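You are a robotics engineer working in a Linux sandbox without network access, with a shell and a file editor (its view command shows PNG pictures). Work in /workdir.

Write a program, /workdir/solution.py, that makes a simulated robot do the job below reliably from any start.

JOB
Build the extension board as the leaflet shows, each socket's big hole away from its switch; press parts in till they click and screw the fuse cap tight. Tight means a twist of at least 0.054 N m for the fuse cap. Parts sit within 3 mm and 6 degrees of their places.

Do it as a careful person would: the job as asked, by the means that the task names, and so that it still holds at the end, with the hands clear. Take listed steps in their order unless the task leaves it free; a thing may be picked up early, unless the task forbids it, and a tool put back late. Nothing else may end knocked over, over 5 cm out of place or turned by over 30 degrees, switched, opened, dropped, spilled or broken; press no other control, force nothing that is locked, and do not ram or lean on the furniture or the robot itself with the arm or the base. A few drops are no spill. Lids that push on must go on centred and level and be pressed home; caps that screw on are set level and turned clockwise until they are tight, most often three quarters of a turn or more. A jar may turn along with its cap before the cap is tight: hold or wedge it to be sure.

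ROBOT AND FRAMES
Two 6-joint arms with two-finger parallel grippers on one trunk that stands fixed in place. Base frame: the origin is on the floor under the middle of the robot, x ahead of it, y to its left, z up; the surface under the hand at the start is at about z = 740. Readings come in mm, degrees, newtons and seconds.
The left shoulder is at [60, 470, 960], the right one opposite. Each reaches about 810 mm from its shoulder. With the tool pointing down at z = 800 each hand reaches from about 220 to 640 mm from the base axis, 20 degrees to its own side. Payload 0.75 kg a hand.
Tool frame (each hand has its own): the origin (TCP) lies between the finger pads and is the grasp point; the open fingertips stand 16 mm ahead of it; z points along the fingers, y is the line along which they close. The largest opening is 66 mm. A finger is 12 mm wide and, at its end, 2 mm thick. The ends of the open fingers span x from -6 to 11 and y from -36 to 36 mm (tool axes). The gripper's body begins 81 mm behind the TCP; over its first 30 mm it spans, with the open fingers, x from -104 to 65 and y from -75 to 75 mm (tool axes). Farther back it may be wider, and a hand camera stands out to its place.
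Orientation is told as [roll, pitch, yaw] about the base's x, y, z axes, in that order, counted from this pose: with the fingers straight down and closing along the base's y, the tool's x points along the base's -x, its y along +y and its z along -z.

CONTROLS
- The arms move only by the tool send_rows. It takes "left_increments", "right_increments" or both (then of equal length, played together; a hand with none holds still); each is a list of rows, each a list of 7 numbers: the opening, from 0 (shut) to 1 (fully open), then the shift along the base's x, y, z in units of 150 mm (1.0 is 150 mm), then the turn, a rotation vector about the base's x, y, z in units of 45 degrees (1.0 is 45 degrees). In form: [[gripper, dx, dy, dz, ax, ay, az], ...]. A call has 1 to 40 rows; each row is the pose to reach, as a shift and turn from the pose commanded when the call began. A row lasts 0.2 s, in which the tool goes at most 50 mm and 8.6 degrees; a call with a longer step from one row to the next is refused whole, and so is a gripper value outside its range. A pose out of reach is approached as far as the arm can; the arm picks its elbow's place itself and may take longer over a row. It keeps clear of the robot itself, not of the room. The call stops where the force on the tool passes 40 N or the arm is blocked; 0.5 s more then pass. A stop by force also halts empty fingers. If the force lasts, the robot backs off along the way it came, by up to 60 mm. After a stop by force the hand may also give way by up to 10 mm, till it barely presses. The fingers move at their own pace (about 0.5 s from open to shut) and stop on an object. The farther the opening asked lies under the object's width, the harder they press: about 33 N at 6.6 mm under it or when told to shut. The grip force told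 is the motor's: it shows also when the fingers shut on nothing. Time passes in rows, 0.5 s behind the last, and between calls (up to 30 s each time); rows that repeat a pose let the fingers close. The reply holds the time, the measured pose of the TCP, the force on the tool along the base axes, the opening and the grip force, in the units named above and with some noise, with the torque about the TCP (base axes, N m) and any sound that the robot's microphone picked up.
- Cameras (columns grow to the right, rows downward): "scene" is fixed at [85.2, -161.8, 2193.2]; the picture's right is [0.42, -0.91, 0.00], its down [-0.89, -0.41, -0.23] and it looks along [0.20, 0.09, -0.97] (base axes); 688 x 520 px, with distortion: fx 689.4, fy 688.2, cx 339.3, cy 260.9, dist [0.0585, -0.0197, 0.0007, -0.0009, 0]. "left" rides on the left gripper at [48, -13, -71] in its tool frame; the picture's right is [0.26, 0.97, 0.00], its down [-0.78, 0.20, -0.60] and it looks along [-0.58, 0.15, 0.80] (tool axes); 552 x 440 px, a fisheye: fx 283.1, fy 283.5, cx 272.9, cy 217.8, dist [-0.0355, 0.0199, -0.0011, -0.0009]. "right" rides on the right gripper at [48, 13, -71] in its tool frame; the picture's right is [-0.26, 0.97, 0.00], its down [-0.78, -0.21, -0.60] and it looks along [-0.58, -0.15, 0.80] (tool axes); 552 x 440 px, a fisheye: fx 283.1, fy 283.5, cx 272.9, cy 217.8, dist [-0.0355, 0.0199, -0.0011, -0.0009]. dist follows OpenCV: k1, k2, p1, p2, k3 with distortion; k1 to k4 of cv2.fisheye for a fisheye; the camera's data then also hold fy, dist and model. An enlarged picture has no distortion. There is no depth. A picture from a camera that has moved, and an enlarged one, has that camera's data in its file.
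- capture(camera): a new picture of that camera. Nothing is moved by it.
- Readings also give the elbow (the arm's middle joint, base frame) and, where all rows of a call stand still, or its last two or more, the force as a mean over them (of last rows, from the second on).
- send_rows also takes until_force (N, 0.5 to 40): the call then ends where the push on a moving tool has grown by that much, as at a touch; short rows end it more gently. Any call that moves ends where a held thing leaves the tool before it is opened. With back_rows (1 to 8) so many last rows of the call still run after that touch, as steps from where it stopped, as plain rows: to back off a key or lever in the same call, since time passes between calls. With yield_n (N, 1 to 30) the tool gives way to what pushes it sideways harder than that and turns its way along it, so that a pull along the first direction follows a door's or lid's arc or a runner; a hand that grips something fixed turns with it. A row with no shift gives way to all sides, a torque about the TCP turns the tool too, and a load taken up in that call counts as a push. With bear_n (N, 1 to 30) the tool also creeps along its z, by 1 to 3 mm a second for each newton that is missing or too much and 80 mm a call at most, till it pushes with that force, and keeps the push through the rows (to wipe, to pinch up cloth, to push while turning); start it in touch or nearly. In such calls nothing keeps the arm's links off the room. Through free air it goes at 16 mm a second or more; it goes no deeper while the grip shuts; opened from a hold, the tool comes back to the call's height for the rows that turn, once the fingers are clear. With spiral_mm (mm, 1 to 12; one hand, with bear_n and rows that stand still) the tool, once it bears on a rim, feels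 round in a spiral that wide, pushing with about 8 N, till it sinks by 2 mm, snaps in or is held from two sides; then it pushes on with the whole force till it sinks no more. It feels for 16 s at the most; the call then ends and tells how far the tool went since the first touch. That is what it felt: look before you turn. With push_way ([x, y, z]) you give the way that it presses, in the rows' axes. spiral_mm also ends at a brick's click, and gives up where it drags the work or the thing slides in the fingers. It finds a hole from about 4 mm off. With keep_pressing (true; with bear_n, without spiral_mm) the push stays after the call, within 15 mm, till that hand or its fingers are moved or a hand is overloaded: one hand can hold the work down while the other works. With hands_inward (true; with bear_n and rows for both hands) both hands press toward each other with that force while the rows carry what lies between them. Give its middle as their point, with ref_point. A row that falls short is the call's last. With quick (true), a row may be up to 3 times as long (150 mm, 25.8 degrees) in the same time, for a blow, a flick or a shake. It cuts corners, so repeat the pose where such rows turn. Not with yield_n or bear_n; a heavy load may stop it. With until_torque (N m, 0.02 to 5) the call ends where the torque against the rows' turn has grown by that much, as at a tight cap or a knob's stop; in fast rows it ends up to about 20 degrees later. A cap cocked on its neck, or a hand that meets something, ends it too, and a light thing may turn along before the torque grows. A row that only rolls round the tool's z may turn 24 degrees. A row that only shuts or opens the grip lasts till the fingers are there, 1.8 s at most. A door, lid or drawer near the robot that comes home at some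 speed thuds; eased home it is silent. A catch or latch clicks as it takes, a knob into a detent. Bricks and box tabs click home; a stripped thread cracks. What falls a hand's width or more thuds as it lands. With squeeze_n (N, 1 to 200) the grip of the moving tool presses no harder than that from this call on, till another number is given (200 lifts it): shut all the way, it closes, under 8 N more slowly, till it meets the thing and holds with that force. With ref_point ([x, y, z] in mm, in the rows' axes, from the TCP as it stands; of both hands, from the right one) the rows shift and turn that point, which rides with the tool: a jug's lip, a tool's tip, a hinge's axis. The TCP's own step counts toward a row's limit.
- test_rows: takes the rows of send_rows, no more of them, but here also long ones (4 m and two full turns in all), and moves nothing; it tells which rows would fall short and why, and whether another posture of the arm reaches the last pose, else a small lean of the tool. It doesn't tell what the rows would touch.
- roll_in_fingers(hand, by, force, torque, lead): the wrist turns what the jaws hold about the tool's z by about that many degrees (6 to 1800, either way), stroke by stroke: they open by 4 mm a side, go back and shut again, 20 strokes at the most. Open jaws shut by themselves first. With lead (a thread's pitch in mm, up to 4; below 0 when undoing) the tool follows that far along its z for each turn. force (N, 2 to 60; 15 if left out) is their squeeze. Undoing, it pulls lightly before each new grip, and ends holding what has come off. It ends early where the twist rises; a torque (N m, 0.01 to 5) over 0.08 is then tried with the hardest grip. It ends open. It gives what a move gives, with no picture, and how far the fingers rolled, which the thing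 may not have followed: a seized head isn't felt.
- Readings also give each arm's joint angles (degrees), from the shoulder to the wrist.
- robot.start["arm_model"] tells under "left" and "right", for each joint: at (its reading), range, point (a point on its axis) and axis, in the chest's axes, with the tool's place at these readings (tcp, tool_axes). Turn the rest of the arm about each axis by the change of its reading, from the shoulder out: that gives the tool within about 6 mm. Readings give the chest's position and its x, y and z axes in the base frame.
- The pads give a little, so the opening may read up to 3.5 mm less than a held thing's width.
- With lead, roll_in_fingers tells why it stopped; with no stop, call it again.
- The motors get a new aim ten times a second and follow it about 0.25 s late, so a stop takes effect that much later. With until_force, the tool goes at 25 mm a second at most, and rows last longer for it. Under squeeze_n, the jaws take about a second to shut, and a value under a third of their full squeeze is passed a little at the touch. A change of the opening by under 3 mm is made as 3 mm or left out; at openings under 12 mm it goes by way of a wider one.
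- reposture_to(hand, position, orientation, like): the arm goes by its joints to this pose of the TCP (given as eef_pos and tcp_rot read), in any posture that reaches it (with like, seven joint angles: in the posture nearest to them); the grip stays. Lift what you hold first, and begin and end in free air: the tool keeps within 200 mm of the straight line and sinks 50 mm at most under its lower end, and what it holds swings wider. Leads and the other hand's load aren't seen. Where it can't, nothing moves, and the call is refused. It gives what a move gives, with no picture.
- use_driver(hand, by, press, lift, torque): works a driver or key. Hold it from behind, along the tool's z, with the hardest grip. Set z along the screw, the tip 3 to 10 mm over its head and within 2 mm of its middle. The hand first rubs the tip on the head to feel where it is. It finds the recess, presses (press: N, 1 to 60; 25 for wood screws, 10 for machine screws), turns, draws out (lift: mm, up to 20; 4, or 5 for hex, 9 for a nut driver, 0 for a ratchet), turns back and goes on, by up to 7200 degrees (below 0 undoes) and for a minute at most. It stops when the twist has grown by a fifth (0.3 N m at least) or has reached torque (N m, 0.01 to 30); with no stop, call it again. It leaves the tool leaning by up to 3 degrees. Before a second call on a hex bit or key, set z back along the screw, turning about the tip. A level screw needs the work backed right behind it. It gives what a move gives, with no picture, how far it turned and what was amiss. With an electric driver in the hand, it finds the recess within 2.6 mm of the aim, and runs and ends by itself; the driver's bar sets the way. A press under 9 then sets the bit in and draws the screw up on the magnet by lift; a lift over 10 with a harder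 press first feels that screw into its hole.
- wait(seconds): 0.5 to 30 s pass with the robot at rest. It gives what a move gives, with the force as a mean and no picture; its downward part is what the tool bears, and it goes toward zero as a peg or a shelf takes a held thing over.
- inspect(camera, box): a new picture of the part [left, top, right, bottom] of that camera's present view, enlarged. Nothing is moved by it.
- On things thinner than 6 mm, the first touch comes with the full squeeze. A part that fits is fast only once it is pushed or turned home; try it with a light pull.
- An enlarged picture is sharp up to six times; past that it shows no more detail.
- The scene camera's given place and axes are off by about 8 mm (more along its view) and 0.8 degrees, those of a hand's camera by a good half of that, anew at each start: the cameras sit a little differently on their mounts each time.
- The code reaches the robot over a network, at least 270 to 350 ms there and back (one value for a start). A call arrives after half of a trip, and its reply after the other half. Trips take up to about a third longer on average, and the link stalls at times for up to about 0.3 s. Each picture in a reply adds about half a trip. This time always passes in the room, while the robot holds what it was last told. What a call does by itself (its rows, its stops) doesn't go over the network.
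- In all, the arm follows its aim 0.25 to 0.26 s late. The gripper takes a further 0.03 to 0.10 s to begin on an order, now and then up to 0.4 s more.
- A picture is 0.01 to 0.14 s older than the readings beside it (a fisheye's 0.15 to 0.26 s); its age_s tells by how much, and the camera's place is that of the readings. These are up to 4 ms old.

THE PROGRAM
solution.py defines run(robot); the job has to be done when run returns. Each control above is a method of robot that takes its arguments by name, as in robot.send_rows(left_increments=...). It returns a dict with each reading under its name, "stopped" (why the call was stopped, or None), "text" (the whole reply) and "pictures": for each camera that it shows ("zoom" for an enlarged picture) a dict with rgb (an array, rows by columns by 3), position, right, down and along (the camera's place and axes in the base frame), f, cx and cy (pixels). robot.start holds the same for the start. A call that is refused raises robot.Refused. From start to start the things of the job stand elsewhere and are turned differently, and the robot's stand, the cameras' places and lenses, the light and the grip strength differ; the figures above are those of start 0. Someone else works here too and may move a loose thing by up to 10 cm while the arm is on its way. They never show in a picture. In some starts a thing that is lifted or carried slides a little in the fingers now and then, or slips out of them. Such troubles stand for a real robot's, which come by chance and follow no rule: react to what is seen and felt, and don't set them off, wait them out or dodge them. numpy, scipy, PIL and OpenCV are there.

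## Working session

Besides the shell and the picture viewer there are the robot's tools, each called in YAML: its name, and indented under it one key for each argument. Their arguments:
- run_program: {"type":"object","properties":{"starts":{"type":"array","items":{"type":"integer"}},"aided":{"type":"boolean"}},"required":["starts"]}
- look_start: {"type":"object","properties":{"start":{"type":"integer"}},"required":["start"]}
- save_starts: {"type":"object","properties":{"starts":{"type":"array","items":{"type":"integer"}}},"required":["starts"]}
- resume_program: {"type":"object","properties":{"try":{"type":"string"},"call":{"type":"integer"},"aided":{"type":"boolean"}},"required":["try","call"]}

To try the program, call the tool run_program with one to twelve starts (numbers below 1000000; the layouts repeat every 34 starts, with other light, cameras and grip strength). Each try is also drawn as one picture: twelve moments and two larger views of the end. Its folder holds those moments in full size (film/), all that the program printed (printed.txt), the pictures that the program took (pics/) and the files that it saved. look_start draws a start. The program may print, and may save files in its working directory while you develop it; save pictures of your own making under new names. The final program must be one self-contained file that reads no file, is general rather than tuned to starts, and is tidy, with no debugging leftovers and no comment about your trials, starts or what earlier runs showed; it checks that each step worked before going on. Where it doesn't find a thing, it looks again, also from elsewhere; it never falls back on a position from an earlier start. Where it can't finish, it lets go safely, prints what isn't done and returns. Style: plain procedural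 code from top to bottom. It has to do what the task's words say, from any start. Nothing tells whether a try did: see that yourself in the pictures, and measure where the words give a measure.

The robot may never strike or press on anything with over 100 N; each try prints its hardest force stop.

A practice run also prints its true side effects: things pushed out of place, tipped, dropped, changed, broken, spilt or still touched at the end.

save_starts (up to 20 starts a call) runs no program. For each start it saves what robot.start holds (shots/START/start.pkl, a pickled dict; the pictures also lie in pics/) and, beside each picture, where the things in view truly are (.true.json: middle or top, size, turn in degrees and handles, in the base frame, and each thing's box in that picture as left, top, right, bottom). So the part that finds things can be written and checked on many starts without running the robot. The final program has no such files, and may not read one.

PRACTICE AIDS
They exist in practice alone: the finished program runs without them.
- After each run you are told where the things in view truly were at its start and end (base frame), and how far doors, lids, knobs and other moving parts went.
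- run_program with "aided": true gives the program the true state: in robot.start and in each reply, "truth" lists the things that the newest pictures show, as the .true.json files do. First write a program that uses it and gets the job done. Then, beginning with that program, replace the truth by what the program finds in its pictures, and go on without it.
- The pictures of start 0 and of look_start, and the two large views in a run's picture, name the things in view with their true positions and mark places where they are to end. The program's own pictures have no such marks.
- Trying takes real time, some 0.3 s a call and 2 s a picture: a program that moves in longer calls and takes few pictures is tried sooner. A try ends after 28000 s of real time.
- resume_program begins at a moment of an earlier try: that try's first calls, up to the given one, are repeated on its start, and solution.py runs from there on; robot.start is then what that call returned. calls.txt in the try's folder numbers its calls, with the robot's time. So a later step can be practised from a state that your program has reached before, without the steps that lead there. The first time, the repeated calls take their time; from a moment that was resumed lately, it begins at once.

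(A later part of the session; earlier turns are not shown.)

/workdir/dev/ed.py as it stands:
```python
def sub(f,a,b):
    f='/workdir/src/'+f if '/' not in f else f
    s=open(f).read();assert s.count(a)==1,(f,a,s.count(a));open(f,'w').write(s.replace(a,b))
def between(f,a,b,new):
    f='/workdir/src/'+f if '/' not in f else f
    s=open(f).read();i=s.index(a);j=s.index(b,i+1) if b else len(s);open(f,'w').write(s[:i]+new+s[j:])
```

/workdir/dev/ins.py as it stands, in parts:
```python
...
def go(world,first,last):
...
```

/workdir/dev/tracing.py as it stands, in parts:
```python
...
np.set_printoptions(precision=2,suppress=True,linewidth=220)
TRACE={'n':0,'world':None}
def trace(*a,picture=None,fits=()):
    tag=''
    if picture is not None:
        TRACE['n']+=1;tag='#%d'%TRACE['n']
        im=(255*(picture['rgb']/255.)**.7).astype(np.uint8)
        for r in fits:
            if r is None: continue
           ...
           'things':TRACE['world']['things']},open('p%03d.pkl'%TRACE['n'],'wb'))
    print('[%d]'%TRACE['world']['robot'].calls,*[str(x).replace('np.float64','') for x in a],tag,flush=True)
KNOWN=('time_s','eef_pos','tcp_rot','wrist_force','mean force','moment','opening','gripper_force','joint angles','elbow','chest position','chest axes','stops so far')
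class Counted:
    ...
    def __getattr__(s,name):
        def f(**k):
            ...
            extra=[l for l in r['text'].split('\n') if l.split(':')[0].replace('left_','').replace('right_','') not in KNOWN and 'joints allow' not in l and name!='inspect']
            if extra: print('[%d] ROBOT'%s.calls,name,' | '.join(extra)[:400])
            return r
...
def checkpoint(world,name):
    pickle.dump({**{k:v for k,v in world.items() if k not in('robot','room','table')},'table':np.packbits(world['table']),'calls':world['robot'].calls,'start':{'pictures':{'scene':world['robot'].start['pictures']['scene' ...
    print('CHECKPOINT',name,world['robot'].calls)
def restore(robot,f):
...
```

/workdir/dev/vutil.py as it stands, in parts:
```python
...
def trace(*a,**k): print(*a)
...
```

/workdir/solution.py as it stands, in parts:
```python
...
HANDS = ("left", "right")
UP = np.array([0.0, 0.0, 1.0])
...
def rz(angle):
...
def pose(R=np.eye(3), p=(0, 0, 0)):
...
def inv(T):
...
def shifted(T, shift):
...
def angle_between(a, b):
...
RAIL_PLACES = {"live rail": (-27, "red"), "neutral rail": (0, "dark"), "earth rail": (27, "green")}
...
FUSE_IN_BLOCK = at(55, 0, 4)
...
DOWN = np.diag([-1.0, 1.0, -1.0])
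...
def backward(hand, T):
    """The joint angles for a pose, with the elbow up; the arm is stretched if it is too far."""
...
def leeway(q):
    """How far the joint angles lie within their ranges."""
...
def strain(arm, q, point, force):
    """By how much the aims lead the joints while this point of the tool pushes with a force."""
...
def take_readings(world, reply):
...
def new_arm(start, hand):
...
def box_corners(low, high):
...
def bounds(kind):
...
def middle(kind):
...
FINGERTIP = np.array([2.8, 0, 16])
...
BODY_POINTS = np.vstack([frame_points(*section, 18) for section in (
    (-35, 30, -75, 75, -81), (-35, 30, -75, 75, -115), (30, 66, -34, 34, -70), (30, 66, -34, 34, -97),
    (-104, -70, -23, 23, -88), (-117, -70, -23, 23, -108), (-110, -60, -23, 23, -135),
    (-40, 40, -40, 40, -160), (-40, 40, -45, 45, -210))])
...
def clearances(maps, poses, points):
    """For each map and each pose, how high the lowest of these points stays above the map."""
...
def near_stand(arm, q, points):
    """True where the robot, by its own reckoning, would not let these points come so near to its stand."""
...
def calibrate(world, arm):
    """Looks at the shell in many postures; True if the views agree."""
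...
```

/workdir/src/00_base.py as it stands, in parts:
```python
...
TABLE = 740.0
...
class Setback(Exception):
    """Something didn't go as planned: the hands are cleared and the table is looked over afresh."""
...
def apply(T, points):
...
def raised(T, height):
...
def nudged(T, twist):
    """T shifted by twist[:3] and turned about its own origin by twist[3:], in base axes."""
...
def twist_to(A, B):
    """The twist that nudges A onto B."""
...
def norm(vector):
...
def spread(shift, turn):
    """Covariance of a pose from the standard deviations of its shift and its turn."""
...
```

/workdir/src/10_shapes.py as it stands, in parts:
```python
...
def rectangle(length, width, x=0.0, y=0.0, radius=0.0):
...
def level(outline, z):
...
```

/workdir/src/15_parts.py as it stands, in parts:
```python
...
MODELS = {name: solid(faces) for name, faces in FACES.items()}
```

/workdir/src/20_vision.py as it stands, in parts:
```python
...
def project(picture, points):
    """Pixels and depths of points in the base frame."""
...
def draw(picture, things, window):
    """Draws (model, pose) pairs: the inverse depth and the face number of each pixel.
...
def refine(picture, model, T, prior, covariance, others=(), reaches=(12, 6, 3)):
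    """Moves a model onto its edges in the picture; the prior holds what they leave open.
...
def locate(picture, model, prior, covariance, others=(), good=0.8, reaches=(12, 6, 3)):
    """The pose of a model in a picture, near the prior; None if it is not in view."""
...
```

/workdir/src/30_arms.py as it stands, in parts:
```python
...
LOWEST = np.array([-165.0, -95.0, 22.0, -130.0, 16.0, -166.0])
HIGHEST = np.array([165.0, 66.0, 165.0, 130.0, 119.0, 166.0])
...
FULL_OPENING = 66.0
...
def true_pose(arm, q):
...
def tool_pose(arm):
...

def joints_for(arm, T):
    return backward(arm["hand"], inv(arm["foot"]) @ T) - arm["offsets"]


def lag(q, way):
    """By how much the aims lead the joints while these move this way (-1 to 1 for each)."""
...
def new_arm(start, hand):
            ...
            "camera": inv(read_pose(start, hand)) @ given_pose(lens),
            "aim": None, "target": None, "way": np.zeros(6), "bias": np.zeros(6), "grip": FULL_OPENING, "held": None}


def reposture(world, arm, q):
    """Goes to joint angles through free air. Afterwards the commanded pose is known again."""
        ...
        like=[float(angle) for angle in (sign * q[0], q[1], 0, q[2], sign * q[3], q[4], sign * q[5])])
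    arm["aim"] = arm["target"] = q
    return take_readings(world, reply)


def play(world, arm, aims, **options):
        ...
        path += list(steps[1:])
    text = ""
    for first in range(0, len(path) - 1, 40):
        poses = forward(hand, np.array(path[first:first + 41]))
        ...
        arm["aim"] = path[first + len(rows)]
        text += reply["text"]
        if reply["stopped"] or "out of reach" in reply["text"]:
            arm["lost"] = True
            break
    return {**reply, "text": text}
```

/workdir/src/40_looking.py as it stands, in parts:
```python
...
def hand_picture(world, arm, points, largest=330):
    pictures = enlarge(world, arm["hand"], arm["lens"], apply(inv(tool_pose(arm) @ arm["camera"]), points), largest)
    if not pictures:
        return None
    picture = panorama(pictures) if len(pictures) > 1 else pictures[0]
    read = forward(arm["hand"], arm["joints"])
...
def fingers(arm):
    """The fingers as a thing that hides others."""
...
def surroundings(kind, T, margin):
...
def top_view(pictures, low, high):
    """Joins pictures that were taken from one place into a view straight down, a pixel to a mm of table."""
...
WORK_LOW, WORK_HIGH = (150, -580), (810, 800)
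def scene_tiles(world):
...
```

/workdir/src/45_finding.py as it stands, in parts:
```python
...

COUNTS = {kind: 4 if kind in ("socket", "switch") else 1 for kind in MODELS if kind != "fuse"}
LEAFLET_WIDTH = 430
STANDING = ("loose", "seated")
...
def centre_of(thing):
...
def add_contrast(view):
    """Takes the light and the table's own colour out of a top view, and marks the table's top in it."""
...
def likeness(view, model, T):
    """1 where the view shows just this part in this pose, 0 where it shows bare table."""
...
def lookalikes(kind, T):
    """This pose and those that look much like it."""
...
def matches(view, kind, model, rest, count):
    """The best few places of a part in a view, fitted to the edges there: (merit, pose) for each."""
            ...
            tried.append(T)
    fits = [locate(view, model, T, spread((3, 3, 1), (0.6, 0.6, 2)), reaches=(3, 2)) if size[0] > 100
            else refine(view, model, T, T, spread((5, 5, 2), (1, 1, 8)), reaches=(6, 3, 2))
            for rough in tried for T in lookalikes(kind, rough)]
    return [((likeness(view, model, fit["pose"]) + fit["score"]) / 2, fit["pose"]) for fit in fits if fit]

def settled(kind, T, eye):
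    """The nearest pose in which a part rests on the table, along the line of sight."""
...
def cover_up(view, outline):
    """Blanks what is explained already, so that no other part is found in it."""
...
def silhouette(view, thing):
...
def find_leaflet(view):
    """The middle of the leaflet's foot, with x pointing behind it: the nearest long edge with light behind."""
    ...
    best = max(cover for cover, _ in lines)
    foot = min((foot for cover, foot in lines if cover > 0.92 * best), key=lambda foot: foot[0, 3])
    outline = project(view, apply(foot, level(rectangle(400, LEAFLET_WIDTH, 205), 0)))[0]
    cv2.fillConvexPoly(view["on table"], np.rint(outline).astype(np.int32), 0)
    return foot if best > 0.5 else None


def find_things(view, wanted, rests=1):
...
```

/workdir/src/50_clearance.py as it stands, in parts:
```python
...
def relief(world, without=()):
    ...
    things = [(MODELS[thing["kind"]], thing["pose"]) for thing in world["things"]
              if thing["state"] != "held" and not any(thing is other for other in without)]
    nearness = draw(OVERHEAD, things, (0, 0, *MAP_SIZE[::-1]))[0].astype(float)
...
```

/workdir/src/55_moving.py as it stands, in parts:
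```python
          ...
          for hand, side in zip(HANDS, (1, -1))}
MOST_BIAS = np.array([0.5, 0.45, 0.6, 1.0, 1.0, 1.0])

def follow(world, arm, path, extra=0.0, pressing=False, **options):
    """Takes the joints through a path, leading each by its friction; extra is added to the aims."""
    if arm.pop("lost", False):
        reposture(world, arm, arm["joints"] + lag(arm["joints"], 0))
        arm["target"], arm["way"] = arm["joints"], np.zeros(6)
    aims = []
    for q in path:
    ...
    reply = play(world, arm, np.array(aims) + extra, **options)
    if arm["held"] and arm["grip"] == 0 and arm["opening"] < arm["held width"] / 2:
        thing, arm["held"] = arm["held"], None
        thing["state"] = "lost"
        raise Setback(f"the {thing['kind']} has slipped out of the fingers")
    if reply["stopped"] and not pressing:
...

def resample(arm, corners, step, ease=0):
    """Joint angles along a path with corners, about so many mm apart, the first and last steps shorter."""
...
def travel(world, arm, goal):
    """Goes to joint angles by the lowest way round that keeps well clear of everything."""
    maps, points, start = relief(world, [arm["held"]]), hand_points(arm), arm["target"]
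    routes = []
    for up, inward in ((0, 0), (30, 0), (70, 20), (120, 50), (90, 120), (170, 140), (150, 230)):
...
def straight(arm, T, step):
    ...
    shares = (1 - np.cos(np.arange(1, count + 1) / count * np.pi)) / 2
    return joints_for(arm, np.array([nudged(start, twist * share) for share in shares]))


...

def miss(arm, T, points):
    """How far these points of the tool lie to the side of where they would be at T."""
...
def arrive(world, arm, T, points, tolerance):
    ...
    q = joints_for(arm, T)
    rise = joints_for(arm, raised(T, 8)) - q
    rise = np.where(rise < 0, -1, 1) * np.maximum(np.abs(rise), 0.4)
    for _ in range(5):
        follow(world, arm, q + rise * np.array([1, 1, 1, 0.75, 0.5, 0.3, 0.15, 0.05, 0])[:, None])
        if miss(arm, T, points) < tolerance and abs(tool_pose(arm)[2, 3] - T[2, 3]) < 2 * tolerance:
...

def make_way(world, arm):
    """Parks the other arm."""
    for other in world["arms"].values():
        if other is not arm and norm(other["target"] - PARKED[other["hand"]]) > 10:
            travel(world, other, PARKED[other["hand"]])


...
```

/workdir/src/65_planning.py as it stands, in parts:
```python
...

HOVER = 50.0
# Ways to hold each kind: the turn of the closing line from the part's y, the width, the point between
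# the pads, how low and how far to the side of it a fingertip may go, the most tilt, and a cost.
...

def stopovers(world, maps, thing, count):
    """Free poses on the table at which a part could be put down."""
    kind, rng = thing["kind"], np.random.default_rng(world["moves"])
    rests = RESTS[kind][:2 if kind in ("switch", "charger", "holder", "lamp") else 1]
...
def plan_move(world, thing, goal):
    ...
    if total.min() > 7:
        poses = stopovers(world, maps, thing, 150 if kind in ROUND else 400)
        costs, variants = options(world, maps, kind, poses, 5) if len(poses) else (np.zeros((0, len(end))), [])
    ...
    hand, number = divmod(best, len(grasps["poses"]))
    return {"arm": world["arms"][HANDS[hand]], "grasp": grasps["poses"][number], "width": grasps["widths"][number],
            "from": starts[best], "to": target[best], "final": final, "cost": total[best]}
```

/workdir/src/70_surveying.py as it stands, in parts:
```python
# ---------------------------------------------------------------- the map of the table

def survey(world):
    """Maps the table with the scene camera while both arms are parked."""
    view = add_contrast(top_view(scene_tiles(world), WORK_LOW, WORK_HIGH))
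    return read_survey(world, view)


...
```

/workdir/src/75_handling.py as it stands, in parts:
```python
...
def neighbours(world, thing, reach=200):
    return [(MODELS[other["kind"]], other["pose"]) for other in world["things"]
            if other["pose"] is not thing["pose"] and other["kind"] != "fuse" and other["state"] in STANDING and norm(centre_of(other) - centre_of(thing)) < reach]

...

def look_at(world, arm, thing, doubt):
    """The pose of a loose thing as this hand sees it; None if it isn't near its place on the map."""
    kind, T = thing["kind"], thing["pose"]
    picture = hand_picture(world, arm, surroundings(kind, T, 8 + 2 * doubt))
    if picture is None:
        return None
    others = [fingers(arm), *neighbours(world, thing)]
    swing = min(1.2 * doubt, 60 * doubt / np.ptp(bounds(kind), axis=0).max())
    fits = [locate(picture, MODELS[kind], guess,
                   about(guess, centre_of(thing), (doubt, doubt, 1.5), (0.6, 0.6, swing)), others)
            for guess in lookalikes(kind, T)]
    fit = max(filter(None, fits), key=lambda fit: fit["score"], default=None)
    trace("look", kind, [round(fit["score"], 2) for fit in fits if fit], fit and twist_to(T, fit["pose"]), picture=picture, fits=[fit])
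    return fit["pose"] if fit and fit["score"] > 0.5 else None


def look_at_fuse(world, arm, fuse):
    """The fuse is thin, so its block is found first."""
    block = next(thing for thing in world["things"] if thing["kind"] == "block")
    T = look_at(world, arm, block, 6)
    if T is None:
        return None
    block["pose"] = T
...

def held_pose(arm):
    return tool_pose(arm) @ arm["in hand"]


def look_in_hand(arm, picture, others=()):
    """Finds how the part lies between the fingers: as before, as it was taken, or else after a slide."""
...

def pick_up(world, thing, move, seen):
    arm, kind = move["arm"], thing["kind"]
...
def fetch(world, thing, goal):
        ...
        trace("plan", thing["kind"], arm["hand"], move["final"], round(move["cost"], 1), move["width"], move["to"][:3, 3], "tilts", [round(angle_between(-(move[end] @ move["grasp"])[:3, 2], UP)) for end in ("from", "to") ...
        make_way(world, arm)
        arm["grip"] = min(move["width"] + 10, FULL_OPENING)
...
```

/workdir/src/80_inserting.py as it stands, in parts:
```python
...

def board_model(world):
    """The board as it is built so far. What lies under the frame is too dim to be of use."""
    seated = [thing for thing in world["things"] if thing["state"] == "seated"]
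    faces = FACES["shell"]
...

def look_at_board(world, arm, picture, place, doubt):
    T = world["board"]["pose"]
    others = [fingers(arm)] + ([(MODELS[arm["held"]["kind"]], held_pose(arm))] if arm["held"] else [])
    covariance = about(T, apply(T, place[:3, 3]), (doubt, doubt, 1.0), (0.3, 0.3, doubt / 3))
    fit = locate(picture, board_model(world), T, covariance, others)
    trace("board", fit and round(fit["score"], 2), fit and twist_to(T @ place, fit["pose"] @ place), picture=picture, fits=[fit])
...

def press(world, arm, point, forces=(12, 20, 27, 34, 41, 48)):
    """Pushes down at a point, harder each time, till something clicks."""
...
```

View /workdir/v/m.png

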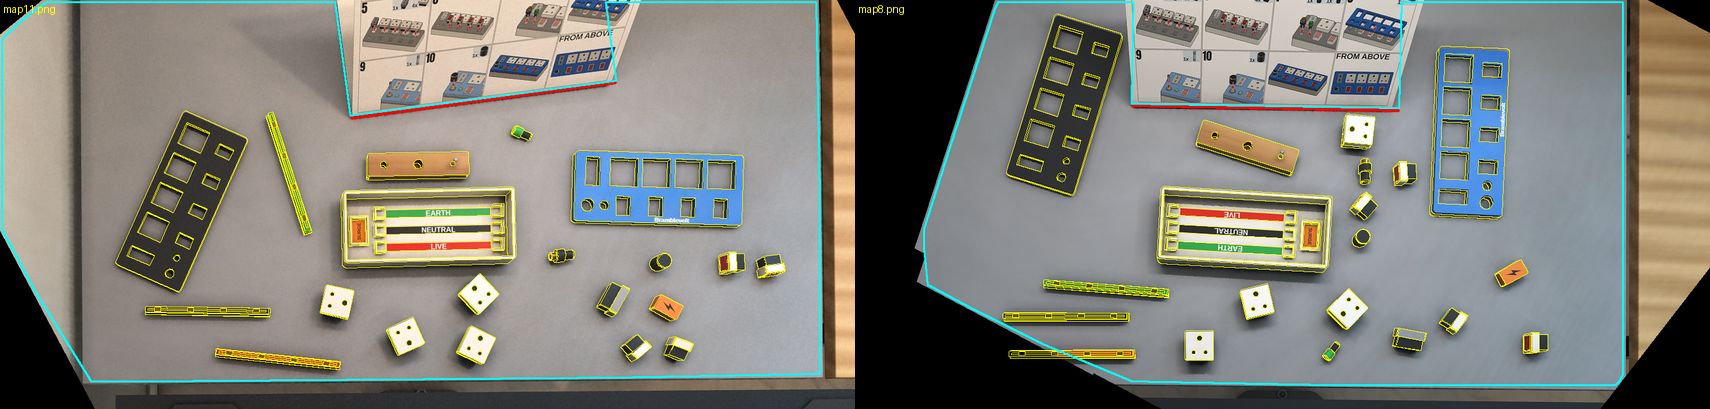

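```bash
cd /workdir && cp -r src /tmp/src_before_main && python3 - <<'EOF'
exec(open('dev/ed.py').read())
sub('45_finding.py','''    fits = [locate(view, model, T, spread((3, 3, 1), (0.6, 0.6, 2)), reaches=(3, 2)) if size[0] > 100
            else refine(view, model, T, T, spread((5, 5, 2), (1, 1, 8)), reaches=(6, 3, 2))
            for rough in tried for T in lookalikes(kind, rough)]
''','''    fits = [refine(view, model, T, T, spread((5, 5, 2), (1, 1, 8)), reaches=(6, 3, 2))
            for rough in tried for T in lookalikes(kind, rough)]
    if size[0] > 100:
        fits += [locate(view, model, T, spread((3, 3, 1), (0.6, 0.6, 2)), reaches=(3, 2)) for T in tried]
''')
sub('45_finding.py','COUNTS = {kind: 4 if kind in ("socket", "switch") else 1 for kind in MODELS if kind != "fuse"}','COUNTS = {kind: 4 if kind in ("socket", "switch") else 1 for kind in MODELS}')
sub('45_finding.py','''    foot = min((foot for cover, foot in lines if cover > 0.92 * best), key=lambda foot: foot[0, 3])
    outline = project(view, apply(foot, level(rectangle(400, LEAFLET_WIDTH, 205), 0)))[0]
    cv2.fillConvexPoly(view["on table"], np.rint(outline).astype(np.int32), 0)
    return foot if best > 0.5 else None
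''','''    if best < 0.5:
        raise Setback("the leaflet isn't to be seen")
    return min((foot for cover, foot in lines if cover > 0.92 * best), key=lambda foot: foot[0, 3])


def cover_leaflet(view, foot):
    """The leaflet shows all the parts, so nothing is looked for on it or behind it."""
    side = LEAFLET_WIDTH / 2
    outline = apply(foot, [(x, y, z) for x, z in ((5, 0), (400, 0), (75, 140)) for y in (-side, side)])
    pixels = np.rint(project(view, outline)[0]).astype(np.int32)
    cv2.fillConvexPoly(view["on table"], cv2.convexHull(pixels), 0)
''')
sub('30_arms.py','''        if reply["stopped"] or "out of reach" in reply["text"]:
            arm["lost"] = True
            break
    return {**reply, "text": text}''','''        arm["clicks"] += reply["text"].count("snap")
        if reply["stopped"] or "out of reach" in reply["text"]:
            arm.update(aim=arm["joints"], target=arm["joints"], way=np.zeros(6), unsure=True)
            break
    return reply''')
sub('30_arms.py','''    text = ""
''','')
sub('30_arms.py','''        text += reply["text"]
''','')
sub('30_arms.py','''    arm["aim"] = arm["target"] = q
''','''    arm.update(aim=q, target=q, way=np.zeros(6), unsure=False)
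''')
sub('30_arms.py','''            "aim": None, "target": None, "way": np.zeros(6), "bias": np.zeros(6), "grip": FULL_OPENING, "held": None}''','''            "bias": np.zeros(6), "grip": FULL_OPENING, "held": None, "clicks": 0}''')
sub('55_moving.py','''    if arm.pop("lost", False):
        reposture(world, arm, arm["joints"] + lag(arm["joints"], 0))
        arm["target"], arm["way"] = arm["joints"], np.zeros(6)
''','')
sub('55_moving.py','''    if arm["held"] and arm["grip"] == 0 and arm["opening"] < arm["held width"] / 2:
        thing, arm["held"] = arm["held"], None
        thing["state"] = "lost"
''','''    if arm["held"] and (arm["opening"] < arm["held width"] / 2 or "left the tool" in reply["text"]):
        thing = arm["held"]
        thing["pose"], thing["state"], arm["held"] = held_pose(arm), "dropped", None
''')
sub('55_moving.py','''    maps, points, start = relief(world, [arm["held"]]), hand_points(arm), arm["target"]
''','''    take_bearings(world, arm)
    maps, points, start = relief(world), hand_points(arm), arm["target"]
''')
sub('55_moving.py','''def resample(''','''def take_bearings(world, arm):
    """After a stop the commanded pose is only roughly known. This settles it; the hand must be in free air."""
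    if arm["unsure"]:
        reposture(world, arm, np.clip(arm["joints"] + lag(arm["joints"], 0), LOWEST, HIGHEST))


def resample(''')
sub('55_moving.py','''    return joints_for(arm, np.array([nudged(start, twist * share) for share in shares]))
''','''    return np.clip(joints_for(arm, np.array([nudged(start, twist * share) for share in shares])), LOWEST, HIGHEST)
''')
sub('55_moving.py','''def miss(arm''','''def rise(world, arm, height=HOVER):
    glide(world, arm, raised(true_pose(arm, arm["target"]), height))
    take_bearings(world, arm)


def miss(arm''')
sub('55_moving.py','''    rise = joints_for(arm, raised(T, 8)) - q
    rise = np.where(rise < 0, -1, 1) * np.maximum(np.abs(rise), 0.4)
''','''    run_up = joints_for(arm, raised(T, 8)) - q
    run_up = np.where(run_up < 0, -1, 1) * np.maximum(np.abs(run_up), 0.4)
''')
sub('55_moving.py','q + rise * np','q + run_up * np')
sub('55_moving.py','MOST_BIAS =','HOVER = 50.0\nMOST_BIAS =')
sub('65_planning.py','HOVER = 50.0\n','')
sub('30_arms.py','''def joints_for(''','''def held_pose(arm):
    return tool_pose(arm) @ arm["in hand"]


def joints_for(''')
sub('75_handling.py','''def held_pose(arm):
    return tool_pose(arm) @ arm["in hand"]


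''','')
sub('50_clearance.py','''if thing["state"] != "held" and not any''','''if thing["state"] in STANDING and not any''')
sub('40_looking.py','''    if not pictures:
        return None
    picture = panorama''','''    if not pictures:
        raise Setback(f"the {arm['hand']} camera doesn't look at the work")
    picture = panorama''')
sub('75_handling.py','''    if picture is None:
        return None
''','')
# the board's model is needed by the map
s=open('src/80_inserting.py').read();a=s.index('def board_model');b=s.index('def look_at_board')
board=s[a:b];open('src/80_inserting.py','w').write(s[:a]+s[b:])
open('src/70_surveying.py','w').write('''# ---------------------------------------------------------------- the map of the table
# A thing is loose, held, seated in the board, dropped, or gone from where the map had it.

SEARCH_SPOTS = [(x, y, TABLE) for x in (310, 530) for y in (-340, -120, 100, 320, 520)]


'''+board+'''def things_of(world, kind, states=("loose",)):
    return [thing for thing in world["things"] if thing["kind"] == kind and thing["state"] in states]


def missing(world):
    """How many of each kind the map lacks."""
    counts = {kind: count - len(things_of(world, kind, (*STANDING, "held"))) for kind, count in COUNTS.items()}
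    return {kind: count for kind, count in counts.items() if count and not (kind == "fuse" and fuse_in_block(world))}


def fuse_in_block(world):
    return not world["fuse taken"]


def scene_view(world):
    return add_contrast(top_view(scene_tiles(world), WORK_LOW, WORK_HIGH))


def hand_view(world, spot):
    """Looks down on the table round a spot with a hand's camera; None if no hand can."""
    maps = relief(world)
    choices = [(slant, arm["hand"], q.tolist()) for arm in world["arms"].values() if not arm["held"]
               for q, slant in zip(*viewpoints(arm, maps, spot, 300))]
    if not choices:
        return None
    _, hand, q = min(choices)
    arm = world["arms"][hand]
    make_way(world, arm)
    arm["grip"] = FULL_OPENING
    travel(world, arm, np.array(q))
    picture = hand_picture(world, arm, frame_points(*(spot[[0, 0, 1, 1]] + (-180, 180, -180, 180)), TABLE, 40))
    hidden = draw(picture, [fingers(arm)], (0, 0, *picture["rgb"].shape[1::-1]))[1] > 0
    picture["rgb"] = picture["rgb"] * ~hidden[..., None]
    view = top_view([picture], spot[:2] - 180, spot[:2] + 180)
    view["covered"] &= cv2.erode(view["rgb"].max(2), np.ones((7, 7))) > 0
    return add_contrast(view)


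def survey(world, view):
    """Makes the first map."""
    world["things"] = find_things(view, {"shell": 1, "cover": 1, "frame": 1, "block": 1})
    if not things_of(world, "shell"):
        raise Setback("the board's shell isn't to be seen")
    world["board"], world["leaflet"] = world["things"][0], find_leaflet(view)
    world["home"] = world["board"]["pose"]
    cover_leaflet(view, world["leaflet"])
    world["things"] += find_things(view, missing(world))
    points = np.vstack([surroundings(thing["kind"], thing["pose"], 0)[:, :2] for thing in world["things"]])
    outline = cv2.convexHull(np.rint(points - MAP_LOW)[:, ::-1].astype(np.int32))
    world["table"] = cv2.fillConvexPoly(np.zeros(MAP_SIZE, np.uint8), outline, 1) > 0
    world["wall"] = max(points[:, 1].max() + 30, world["home"][1, 3] + 530)
    world["room"] = room_heights(world)


def find_board(world, view):
    """Finds the board anew, wherever it has got to."""
    model, T = board_model(world), world["board"]["pose"]
    fit = locate(view, model, T, spread((3, 3, 0.5), (0.2, 0.2, 1.5)), reaches=(3, 2))
    if not fit or fit["score"] < 0.55:
        merit, T = max(matches(view, "shell", model, (0, 0), 3), key=lambda match: match[0], default=(0, T))
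        trace("board anew", merit, twist_to(world["board"]["pose"], T))
        if merit > 0.55:
            move_board(world, settled("shell", T, view["pose"][:3, 3]))


def add_from(world, view, doubted=()):
    """Looks for what the map lacks in a view, leaving out what is known and what is doubted."""
    cover_leaflet(view, world["leaflet"])
    for thing in [thing for thing in world["things"] if thing["state"] in STANDING] + list(doubted):
        cover_up(view, silhouette(view, thing))
    for rests in (1, None):
        found = find_things(view, missing(world), rests)
        world["things"] += found
        trace("found", missing(world), [(t["kind"], t["pose"][:2, 3].round(), round(t["merit"], 2)) for t in found], picture=view if rests else None)


def search(world, first_spots=()):
    """Looks over the table with the hands' cameras for as long as the map lacks something."""
    for spot in (*first_spots, *SEARCH_SPOTS):
        if missing(world) and (view := hand_view(world, np.array(spot, float))):
            add_from(world, view)


def remap(world):
    """Brings the map up to date: with the scene camera, then with the hands' cameras."""
    park(world)
    view = scene_view(world)
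    find_board(world, view)
    lost = [thing for thing in world["things"] if thing["state"] in ("dropped", "gone")]
    world["things"] = [thing for thing in world["things"] if thing["state"] in ("seated", "held")
                       or thing["state"] == "loose" and (thing is world["board"] or thing.get("propped")
                                                         or likeness(view, MODELS[thing["kind"]], thing["pose"]) > 0.6)]
    add_from(world, view, [thing for thing in lost if thing["state"] == "gone"])
    search(world, [(*centre_of(thing)[:2], TABLE) for thing in lost])


''')
sub('70_surveying.py','not (kind == "fuse" and fuse_in_block(world))}\n\n\ndef fuse_in_block(world):\n    return not world["fuse taken"]\n','(kind != "fuse" or world["fuse taken"])}\n')
sub('55_moving.py','''def make_way(world, arm):
    """Parks the other arm."""
    for other in world["arms"].values():
        if other is not arm and norm(other["target"] - PARKED[other["hand"]]) > 10:
            travel(world, other, PARKED[other["hand"]])
''','''def park(world, but=None):
    for hand, arm in world["arms"].items():
        if arm is not but and norm(arm["target"] - PARKED[hand]) > 10:
            travel(world, arm, PARKED[hand])
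''')
EOF
sed -i 's/make_way(world, arm)/park(world, but=arm)/' src/*.py; grep -n "park(" src/*.py
```

```text
src/55_moving.py:124:def park(world, but=None):
src/60_calibrating.py:42:    park(world, but=arm)
src/70_surveying.py:47:    park(world, but=arm)
src/70_surveying.py:105:    park(world)
src/75_handling.py:103:        park(world, but=arm)
src/80_inserting.py:144:    park(world, but=arm)
```

```bash
cd /workdir && python3 - <<'EOF'
exec(open('dev/ed.py').read())
F='70_surveying.py'
sub(F,'''def board_model(world):
    """The board as it is built so far. What lies under the frame is too dim to be of use."""
    seated = [thing for thing in world["things"] if thing["state"] == "seated"]''','''def board_model(world, but=None):
    """The board as it is built so far. What lies under the frame is too dim to be of use."""
    seated = [thing for thing in world["things"] if thing["state"] == "seated" and thing is not but]''')
between(F,'def missing','def scene_view','''def missing(world):
    """How many of each kind the map lacks. The fuse is looked for only once it has left its block."""
    counts = {**COUNTS, "fuse": min(len(things_of(world, "fuse", ("dropped", "gone"))), 1)}
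    counts = {kind: count - len(things_of(world, kind, (*STANDING, "held"))) for kind, count in counts.items()}
    return {kind: count for kind, count in counts.items() if count > 0}


''')
sub(F,'''            add_from(world, view)

''','''            add_from(world, view)
    world["things"] = [thing for thing in world["things"] if thing["state"] in (*STANDING, "held")]
    if not things_of(world, "fuse", (*STANDING, "held")):
        world["things"] += [{"kind": "fuse", "pose": block["pose"] @ FUSE_IN_BLOCK, "state": "loose", "block": block}
                            for block in things_of(world, "block")]

''')
between(F,'    world["things"] = [thing for thing in world["things"] if thing["state"] in ("seated", "held")','    add_from(world, view, [thing','''    world["things"] = [thing for thing in world["things"] if thing["state"] != "loose" or thing is world["board"]
                       or thing.get("propped") or likeness(view, MODELS[thing["kind"]], thing["pose"]) > 0.6
                       and not thing.get("block")]
''')
F='75_handling.py'
between(F,'def look_at(world','def look_in_hand','''def look_at(world, arm, thing, doubt):
    """The pose of a loose thing as this hand sees it. The fuse is thin, so its block is found first."""
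    if thing.get("block"):
        thing["block"]["pose"] = look_at(world, arm, thing["block"], doubt)
    kind = thing["kind"]
    T, doubt = (thing["block"]["pose"] @ FUSE_IN_BLOCK, 1.5) if thing.get("block") else (thing["pose"], doubt)
    picture = hand_picture(world, arm, surroundings(kind, T, 8 + 2 * doubt))
    others = [fingers(arm), *neighbours(world, thing)]
    swing = min(1.2 * doubt, 60 * doubt / np.ptp(bounds(kind), axis=0).max())
    tilt = swing if thing.get("propped") else 0.6
    fits = [locate(picture, MODELS[kind], guess,
                   about(guess, apply(T, middle(kind)), (doubt, doubt, 1.5), (tilt, tilt, swing)), others)
            for guess in lookalikes(kind, T)]
    fit = max(filter(None, fits), key=lambda fit: fit["score"], default=None)
    trace("look", kind, [round(fit["score"], 2) for fit in fits if fit], fit and twist_to(T, fit["pose"]), picture=picture, fits=[fit])
    if not fit or fit["score"] < 0.5:
        thing["state"] = "gone"
        raise Setback(f"the {kind} isn't where it was")
    return fit["pose"]


''')
sub(F,'''            if other["pose"] is not thing["pose"] and other["kind"] != "fuse" and other["state"] in STANDING and norm(centre_of(other) - centre_of(thing)) < reach]''',
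'''            if other is not thing and other["kind"] != "fuse" and other["state"] in STANDING
            and norm(centre_of(other) - centre_of(thing)) < reach]''')
between(F,'def pick_up',None,'''def pick_up(world, move, seen):
    arm, thing = move["arm"], move["thing"]
    kind, lying = thing["kind"], seen @ inv(thing["pose"]) @ move["from"]
    T = lying @ move["grasp"]
    arrive(world, arm, raised(T, 18), np.array([(0, 0, 12)]), 1.0)
    glide(world, arm, T, 4)
    trace("at grasp", twist_to(T, tool_pose(arm)), arm["force"])
    if tool_pose(arm)[2, 3] - T[2, 3] > 4:
        raise Setback(f"the fingers don't get down round the {kind}")
    set_grip(world, arm, 0, squeeze_n=200)
    trace("shut", arm["opening"], move["width"], twist_to(T, tool_pose(arm)), arm["force"])
    if not -4 < arm["opening"] - move["width"] < 5:
        set_grip(world, arm, max(arm["opening"], move["width"]) + 8)
        raise Setback(f"the fingers haven't shut on the {kind}")
    grasp = move["grasp"] @ nudged(np.eye(4), twist_to(np.eye(4), inv(T) @ tool_pose(arm)) * (1, 0, 1, 0, 1, 0))
    arm.update({"held": thing, "grasp": grasp, "in hand": inv(grasp), "held width": arm["opening"],
                "taken from": lying})
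    thing.update(state="held", block=None, propped=False)
    glide(world, arm, raised(T, HOVER))
    look_in_hand(arm, hand_picture(world, arm, surroundings(kind, held_pose(arm), 8), 1000))


def let_go(world, arm, spare):
    thing = arm["held"]
    thing["pose"], thing["state"], arm["held"] = held_pose(arm), "loose", None
    set_grip(world, arm, arm["opening"] + 2 * spare + 2)


def put_down(world, arm, target):
    thing = arm["held"]
    travel(world, arm, joints_for(arm, raised(target @ inv(arm["in hand"]), HOVER)))
    look_in_hand(arm, hand_picture(world, arm, surroundings(thing["kind"], held_pose(arm), 10)))
    T = target @ inv(arm["in hand"])
    glide(world, arm, raised(T, 8))
    glide(world, arm, raised(T, -2), 3)
    trace("put down", twist_to(T, tool_pose(arm)), arm["force"])
    let_go(world, arm, 5)
    thing["pose"] = target
    rise(world, arm)


def put_aside(world, arm):
    """Puts the held part down wherever the hand can do that best, or else where it was taken from."""
    thing, maps = arm["held"], relief(world)
    poses = [T for spot in stopovers(world, maps, thing["kind"], 300) for T in equivalents(thing["kind"], spot)]
    poses = np.array([arm["taken from"], *poses])
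    costs = tool_costs(arm, maps, poses @ inv(arm["in hand"]), np.full(len(poses), arm["opening"] + 12))
    put_down(world, arm, poses[costs.argmin()])


def fetch(world, kind, goal):
    """Gets a part of this kind into a hand that can bring it to the goal; gives its last move."""
    things = things_of(world, kind)
    if not things:
        raise Setback(f"no {kind} is to be found")
    for _ in range(7):
        world["moves"] += 1
        move = min(filter(None, (plan_move(world, thing, goal) for thing in things)),
                   key=lambda move: move["cost"], default=None)
        if move is None:
            raise Setback(f"no hand can get at the {kind}")
        arm, thing, things = move["arm"], move["thing"], [move["thing"]]
        trace("plan", kind, arm["hand"], move["final"], round(move["cost"], 1), move["width"], move["from"][:3, 3], move["to"][:3, 3], "tilts", [round(angle_between(-(move[end] @ move["grasp"])[:3, 2], UP)) for end in ("from", "to")])
        park(world, but=arm)
        arm["grip"] = min(move["width"] + 10, FULL_OPENING)
        travel(world, arm, joints_for(arm, raised(move["from"] @ move["grasp"], HOVER)))
        seen = look_at(world, arm, thing, 6)
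        change = twist_to(thing["pose"], seen)
        if norm(change[3:]) > 25 or norm(change[:3]) > 20:
            thing["pose"] = seen
            continue
        pick_up(world, move, seen)
        if move["final"]:
            return move
        put_down(world, arm, move["to"])
    raise Setback(f"the {kind} doesn't come into a good grip")


''')
F='65_planning.py'
sub(F,'def stopovers(world, maps, thing, count):','def stopovers(world, maps, kind, count):')
sub(F,'''    kind, rng = thing["kind"], np.random.default_rng(world["moves"])''','''    rng = np.random.default_rng(world["moves"])''')
sub(F,'poses = stopovers(world, maps, thing,','poses = stopovers(world, maps, kind,')
sub(F,'''    return {"arm": world["arms"][HANDS[hand]], "grasp": grasps["poses"][number], "width": grasps["widths"][number],
            "from": starts[best], "to": target[best], "final": final, "cost": total[best]}''','''    return {"thing": thing, "arm": world["arms"][HANDS[hand]], "grasp": grasps["poses"][number], "final": final,
            "width": grasps["widths"][number], "from": starts[best], "to": target[best], "cost": total[best]}''')
F='80_inserting.py'
sub(F,'def look_at_board(world, arm, picture, place, doubt):','def look_at_board(world, arm, picture, place, doubt, but=None):')
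sub(F,'''if arm["held"] else [])
    covariance''','''if arm["held"] else [])
    others += [(MODELS[but["kind"]], but["pose"])] if but else []
    covariance''')
sub(F,'fit = locate(picture, board_model(world), T, covariance, others)','fit = locate(picture, board_model(world, but), T, covariance, others)')
between(F,'def press(world',None,'''def press(world, arm, point, forces):
    """Pushes down at a point, harder each time, till something clicks."""
    push, before, clicks = strain(arm, arm["target"], point, -UP), 0, arm["clicks"]
    for force in forces:
        ramp = np.r_[np.linspace(before, force, 5)[1:], force]
        reply, before = follow(world, arm, [arm["target"]] * 5, np.outer(ramp, push), pressing=True), force
        trace("press", force, twist_to(true_pose(arm, arm["target"]), tool_pose(arm)), arm["force"])
        if arm["clicks"] > clicks or reply["stopped"]:
            break
    follow(world, arm, [arm["target"]] * 2, pressing=True)


def press_with_fingertips(world, thing, offset):
    """Presses on a part, this far along it from its middle, with the shut fingers of the better placed hand."""
    kind, arms = thing["kind"], list(world["arms"].values())
    spot = apply(thing["place"], (offset, -7 if kind in ("frame", "cover") else 0, bounds(kind)[1][2]))
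    maps, point = relief(world), apply(world["board"]["pose"], spot)
    tools = pose(ATTITUDES, point - ATTITUDES @ FINGERTIP)
    costs = np.array([tool_costs(arm, maps, raised(tools, 6), np.zeros(len(tools)), True) for arm in arms])
    if not np.isfinite(costs.min()):
        raise Setback(f"no hand can press on the {kind}")
    arm, T = arms[costs.min(1).argmin()], tools[costs.min(0).argmin()]
    park(world, but=arm)
    arm["grip"], clicks = 0, arm["clicks"]
    travel(world, arm, joints_for(arm, raised(T, 40)))
    picture = hand_picture(world, arm, box_corners(point - 70, point + (70, 70, 0)))
    look_at_board(world, arm, picture, pose(p=spot), 4, thing)
    T = shifted(T, apply(world["board"]["pose"], spot) - point)
    arrive(world, arm, raised(T, 4 + thing["height"]), FINGERTIP[None], 1.2)
    glide(world, arm, T, 3)
    press(world, arm, apply(T, FINGERTIP), (8,) if kind == "fuse" else (12, 20, 27, 34, 41, 48))
    thing["clicked"] = arm["clicks"] > clicks
    arm["grip"] = 0
    rise(world, arm)
    return arm


def look_at_seat(world, arm, thing):
    """Notes how high a part that was let go stands above its seat. Outside its hole it is loose again."""
    kind, place = thing["kind"], thing["place"]
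    picture = hand_picture(world, arm, surroundings(kind, thing["pose"], 35))
    look_at_board(world, arm, picture, place, 3, thing)
    others, guide = [fingers(arm), (board_model(world, thing), world["board"]["pose"])], FEET[kind]["guide"]
    swing = min(12, 600 / np.ptp(bounds(kind), axis=0).max())
    inside, outside = (locate(picture, MODELS[kind], raised(thing["pose"], height), covariance, others, good=0.9)
                       for height, covariance in ((1, spread((0.3, 0.3, guide / 3), swing / 12)),
                                                  (guide, spread(4, swing))))
    scores = [fit["score"] if fit else 0 for fit in (inside, outside)]
    trace("seat", kind, np.array(scores), [twist_to(np.eye(4), inv(thing["pose"]) @ fit["pose"]) for fit in (inside, outside) if fit], picture=picture, fits=[inside])
    if max(scores) < 0.45:
        thing["state"] = "dropped"
        raise Setback(f"the {kind} isn't at its place")
    T = outside["pose"] if scores[1] > scores[0] + 0.1 else inside["pose"]
    thing["height"] = apply(inv(thing["pose"]) @ T, level(rectangle(*FEET[kind]["size"]), 0))[:, 2].max()
    if thing["height"] > guide - 1:
        thing.update(state="loose", pose=T, propped=True)
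        raise Setback(f"the {kind} lies outside its place")


def is_home(world, arm, thing):
    """The rails and the fuse only rest in their seats; all other parts click."""
    if thing["clicked"]:
        return True
    look_at_seat(world, arm, thing)
    return thing["kind"] in (*RAIL_PLACES, "fuse") and thing["height"] < 2


def release_height(kind):
    """How far above its seat a part is let go, where the fingers can't follow it all the way."""
    return float(FEET[kind]["guide"] - FEET[kind]["depth"] + 1.5) if kind in ("cover", "fuse", "cap") else 0.0


def insert(world, arm, place):
    """Brings the held part into its place, presses it as far as the grip allows, and lets it go."""
    thing, tried, clicks = arm["held"], [], arm["clicks"]
    kind = thing["kind"]
    park(world, but=arm)
    above = raised(world["board"]["pose"] @ place @ inv(arm["in hand"]), HOVER + release_height(kind))
    travel(world, arm, joints_for(arm, above))
    line_up(world, arm, place, 4)
    checkpoint(world, "above%d" % world["step"])
    for _ in range(8):
        tried.append(best_corner(world, arm, place, tried))
        if work_in(world, arm, place, tried[-1]):
            break
        glide(world, arm, raised(tool_pose(arm), 8 + FEET[kind]["guide"] - height_left(world, arm, place)))
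    else:
        raise Setback(f"the {kind} doesn't go in")
    trace("TRIES", kind, len(tried))
    if kind == "cap":
        turn_cap(world, arm, clear_turn(world, arm, arm["target"])[1])
    elif not release_height(kind) and arm["clicks"] == clicks:
        glide(world, arm, raised(true_pose(arm, arm["target"]), -max(height_left(world, arm, place) - 1, 0)), 3)
        if arm["clicks"] == clicks:
            press(world, arm, apply(world["board"]["pose"] @ place, middle(kind)),
                  (12,) if kind in RAIL_PLACES else (12, 20, 27))
    let_go(world, arm, 9 if kind == "cap" else 2.5)
    thing.update(state="seated", place=place, pose=world["board"]["pose"] @ place, height=0.0,
                 clicked=arm["clicks"] > clicks)
    rise(world, arm)
    return thing


''')
open('src/85_screwing.py','w').write('''# ---------------------------------------------------------------- screwing the cap on
# The wrist turns it stroke by stroke with a light grip, which slips before the thread could strip.

PITCH, TWIST, CAP_GRIP = 2.0, 0.08, 23.0


def clear_turn(world, arm, q):
    """The widest range of the last joint in which the hand's body keeps clear of everything."""
    angles = np.arange(-156.0, 157, 4)
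    path = np.c_[np.tile(q[:5], (len(angles), 1)), angles]
    gaps = clearances(relief(world)[2:], true_pose(arm, path), BODY_POINTS)[0]
    blocked = np.r_[-1, np.flatnonzero((gaps < 5) | near_stand(arm, path, BODY_POINTS)), len(angles)]
    widest = np.diff(blocked).argmax()
    if np.diff(blocked)[widest] < 10:
        raise Setback("the hand has no room to turn the cap")
    return angles[blocked[widest] + 1], angles[blocked[widest + 1] - 1]


def turn_cap(world, arm, last):
    """One clockwise stroke up to this angle of the last joint; True if the growing twist ended it."""
    set_grip(world, arm, 0, squeeze_n=10)
    angles = np.arange(0, last - arm["target"][5], 8)[1:]
    if not len(angles):
        return False
    path = joints_for(arm, raised(true_pose(arm, arm["target"]), -PITCH * angles / 360))
    path[:, 5] += angles
    reply = follow(world, arm, path, pressing=True, until_torque=TWIST)
    trace("stroke", angles[-1], arm["joints"][5], twist_to(true_pose(arm, path[-1]), tool_pose(arm))[:3], reply[arm["hand"] + "_moment"], arm["force"], arm["opening"])
    return "torque" in (reply["stopped"] or "")


def screw_tight(world, cap):
    """Goes on till the cap is right down and has twice stopped the wrist."""
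    def grip_pose(R):
        return pose(R, apply(cap["pose"], (0, 0, cap["height"] + CAP_GRIP)))

    def upright(arm):
        return np.r_[joints_for(arm, raised(grip_pose(DOWN), 30))[:5], 0]

    arm, stops = max(world["arms"].values(), key=lambda arm: leeway(upright(arm)) - 50 * is_parked(arm) * (leeway(upright(arm)) < 55)), 0
    park(world, but=arm)
    for _ in range(12):
        q = upright(arm)
        q[5], last = clear_turn(world, arm, joints_for(arm, grip_pose(DOWN)))
        arm["grip"] = 40
        travel(world, arm, q)
        look_at_seat(world, arm, cap)
        if stops >= 2 and cap["height"] < 1.5:
            return
        T = grip_pose(true_pose(arm, q)[:3, :3])
        arrive(world, arm, raised(T, 8), np.array([(0, 0, 9)]), 0.8)
        glide(world, arm, T, 3)
        stops = stops + 1 if turn_cap(world, arm, last) else 0
        set_grip(world, arm, 40)
        rise(world, arm, 30)
    raise Setback("the cap doesn't get tight")


''')
sub('85_screwing.py','''    arm, stops = max(world["arms"].values(), key=lambda arm: leeway(upright(arm)) - 50 * is_parked(arm) * (leeway(upright(arm)) < 55)), 0
''','''    arm, stops = min(world["arms"].values(), key=lambda arm: (leeway(upright(arm)) < 2, is_parked(arm))), 0
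''')
sub('55_moving.py','''def park(world, but=None):
    for hand, arm in world["arms"].items():
        if arm is not but and norm(arm["target"] - PARKED[hand]) > 10:
''','''def is_parked(arm):
    return norm(arm["target"] - PARKED[arm["hand"]]) < 10


def park(world, but=None):
    for hand, arm in world["arms"].items():
        if arm is not but and not is_parked(arm):
''')
open('src/90_main.py','w').write('''# ---------------------------------------------------------------- the job

def get_ready(world):
    """Maps the table and calibrates both arms."""
    for postures in (PARKED, ASIDE):
        for hand, arm in world["arms"].items():
            reposture(world, arm, postures[hand])
        try:
            survey(world, scene_view(world))
            break
        except Setback as setback:
            print(f"Looking again: {setback}.")
    else:
        raise Setback("the board and the leaflet aren't to be found")
    trace([(t["kind"], round(t["merit"], 2)) for t in world["things"]])
    for arm in world["arms"].values():
        if not calibrate(world, arm):
            remap(world)
            if not calibrate(world, arm):
                raise Setback(f"the {arm['hand']} arm can't be calibrated")
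    world["room"] = room_heights(world)
    search(world)


def fit_part(world, kind, place):
    """Does one step of the leaflet, going on from wherever an earlier attempt has left it."""
    thing = next((thing for thing in things_of(world, kind, ["seated"])
                  if norm((thing["place"] - place)[:3, 3]) < 1), None)
    if thing is None:
        arm = next((arm for arm in world["arms"].values() if arm["held"]), None)
        if arm is None:
            move = fetch(world, kind, raised(world["board"]["pose"] @ place, release_height(kind)))
            arm = move["arm"]
            arm["place"] = pose((inv(world["board"]["pose"]) @ move["to"])[:3, :3], place[:3, 3])
        thing = insert(world, arm, arm["place"])
        if kind != "cap" and is_home(world, arm, thing):
            return
    if kind == "cap":
        return screw_tight(world, thing)
    for offset in (22, -30, 74) if FEET[kind]["size"][0] > 100 else (0, 0):
        if thing["clicked"] or is_home(world, press_with_fingertips(world, thing, offset), thing):
            return
    raise Setback(f"the {kind} doesn't go home")


def clear_hands(world, keep=()):
    """Lifts the hands off the work and puts down what they hold, but for these kinds."""
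    for arm in world["arms"].values():
        if not arm["held"] and arm["grip"] == 0 and arm["opening"] > 3:
            set_grip(world, arm, arm["opening"] + 8)
        if tool_pose(arm)[2, 3] < TABLE + 110:
            rise(world, arm)
        if arm["held"] and arm["held"]["kind"] not in keep:
            put_aside(world, arm)


def do_step(world, kind, place):
    """True once the part is home; after each setback the hands are cleared and the map is renewed."""
    for attempt in range(8):
        try:
            if attempt:
                clear_hands(world, keep=["fuse"])
                remap(world)
            fit_part(world, kind, place)
            return True
        except (Setback, world["robot"].Refused) as setback:
            print(f"Setback: {setback}.")
    return False


def run(robot):
    robot = Counted(robot)
    world = {"robot": robot, "arms": {hand: new_arm(robot.start, hand) for hand in HANDS}, "moves": 0}
    TRACE["world"] = world
    take_readings(world, robot.start)
    try:
        get_ready(world)
    except (Setback, robot.Refused) as setback:
        print(f"Nothing is done: {setback}.")
        return
    checkpoint(world, "cal")
    build(world, 0)


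def build(world, first):
    for number, (kind, place) in list(enumerate(STEPS))[first:]:
        world["step"] = number
        trace("=====", number, kind)
        if not do_step(world, kind, place):
            print("Not done:", ", ".join(kind for kind, _ in STEPS[number:]) + ".")
            break
        checkpoint(world, "done%d" % number)
    else:
        print("The extension board is built and its fuse cap is tight.")
    try:
        clear_hands(world)
        park(world)
    except (Setback, world["robot"].Refused) as setback:
        print(f"The hands aren't parked: {setback}.")
''')
sub('55_moving.py','''HOVER = 50.0''','''ASIDE = {hand: backward(hand, pose(rz(side * 20) @ DOWN, (330, side * 520, 1050))) for hand, side in zip(HANDS, (1, -1))}
HOVER = 50.0''')
EOF
cat > build.sh <<'EOF'
#!/bin/bash
cd /workdir; cat src/[0-9]*.py dev/tracing.py "$@" > solution.py; python3 -m py_compile solution.py
EOF
./build.sh dev/ins.py; python3 -m pyflakes solution.py 2>&1 | head; grep -n "STEPS\b" src/*.py | head -3; grep -n "cstate\|off(" src/*.py | cut -c1-150
```

```text
python3.13: No module named pyflakes
src/80_inserting.py:5:STEPS = [(name, at(20, y, 6)) for name, (y, _) in RAIL_PLACES.items()]
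src/80_inserting.py:6:STEPS += [("surge guard", at(-108, 0, 6)), ("frame", at(0, 0, 29)), ("charger", at(-106, 24, 24))]
src/80_inserting.py:7:STEPS += [("socket", at(x, 24, 24)) for x in COLUMNS] + [("switch", at(x, -30, 24)) for x in COLUMNS]
src/80_inserting.py:104:    trace("above", corner, cstate(world, arm, place, corner))
src/80_inserting.py:106:    trace("dipped", cstate(world, arm, place, corner), arm["force"])
src/80_inserting.py:118:        trace("stage", cstate(world, arm, place, corner), arm["force"])
src/80_inserting.py:120:    trace("in?", round(height_left(world, arm, place), 1), off(world, arm, place))
```

```bash
cd /workdir && df -h . | tail -1; du -sh runs runs/033_start0 runs/033_start0/pics; ls runs/033_start0 | wc -l; ls runs/033_start0/pics | wc -l; ls -la runs/033_start0/ck_done10.pkl
python3 - <<'EOF'
exec(open('dev/ed.py').read())
F='/workdir/dev/tracing.py'
sub(F,"TRACE={'n':0,'world':None}\n","""TRACE={'n':0,'world':None}
import builtins
def log(*a,**k):
    with open('log.txt','a') as f: builtins.print(*a,file=f)
def print(*a,**k):
    log(*a);builtins.print(*a,flush=True)
""")
sub(F,"    print('[%d]'%TRACE","    log('[%d]'%TRACE")
sub(F,"if extra: print(","if extra: log(")
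sub(F,"    print('CHECKPOINT'","    log('CHECKPOINT'")
EOF
cat dev/ins.py | head -7 > dev/dbg.py; cat >> dev/dbg.py <<'EOF'
_scene_tiles=scene_tiles
def scene_tiles(world):
    tiles=_scene_tiles(world)
    if not os.path.exists('tiles.pkl'): pickle.dump([{k:v for k,v in t.items() if k!='smooth'} for t in tiles],open('tiles.pkl','wb'))
    return tiles
EOF
./build.sh dev/dbg.py; cat > dev/undef.py <<'EOF'
import ast,builtins,sys,symtable
src=open(sys.argv[1] if len(sys.argv)>1 else '/workdir/solution.py').read()
top=symtable.symtable(src,'s','exec');G={s.get_name() for s in top.get_symbols() if s.is_assigned() or s.is_imported() or s.is_namespace()}
used=set()
def walk(t):
    for s in t.get_symbols():
        if s.is_global() and s.is_referenced():
            used.add(s.get_name())
            if s.get_name() not in G and not hasattr(builtins,s.get_name()): print('UNDEFINED',s.get_name(),'in',t.get_name())
        if t is not top and t.get_type()=='function' and s.is_local() and not s.is_referenced() and not s.get_name().startswith(('_','.')) and not any(s.get_name() in c.get_identifiers() for c in t.get_children()): print('unused',s.get_name(),'in',t.get_name())
    for c in t.get_children(): walk(c)
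walk(top);print('never used:',sorted(G-used))
EOF
python3 dev/undef.py
```

```text
/dev/vda        252G  3.4G   78G   5% /
1.6G	runs
236
122
-rw-r--r-- 1 agent agent 2705920 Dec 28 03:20 runs/033_start0/ck_done10.pkl
unused x in lathe
unused y in lathe
unused diameter in lathe
unused T in placed
unused seen in refine
unused world in enlarge
unused ys in enlarge
unused side in cover_leaflet
unused rests in find_things
unused spacing in frame_points
unused spacing in finger_points
unused without in relief
unused stations in resample
unused T in sensitivity
unused maps in options
unused inserting in options
unused tools in options
unused openings in options
unused but in board_model
unused kind in things_of
unused states in things_of
unused maps in hand_view
unused thing in neighbours
unused reach in neighbours
unused others in look_at
unused tilt in look_at
unused enough in look_in_hand
unused tried in best_corner
unused maps in press_with_fingertips
unused k in log
unused k in print
never used: ['_', 'grasps_of', 'rail_faces', 'restore', 'run', 'sys', 'time']
```

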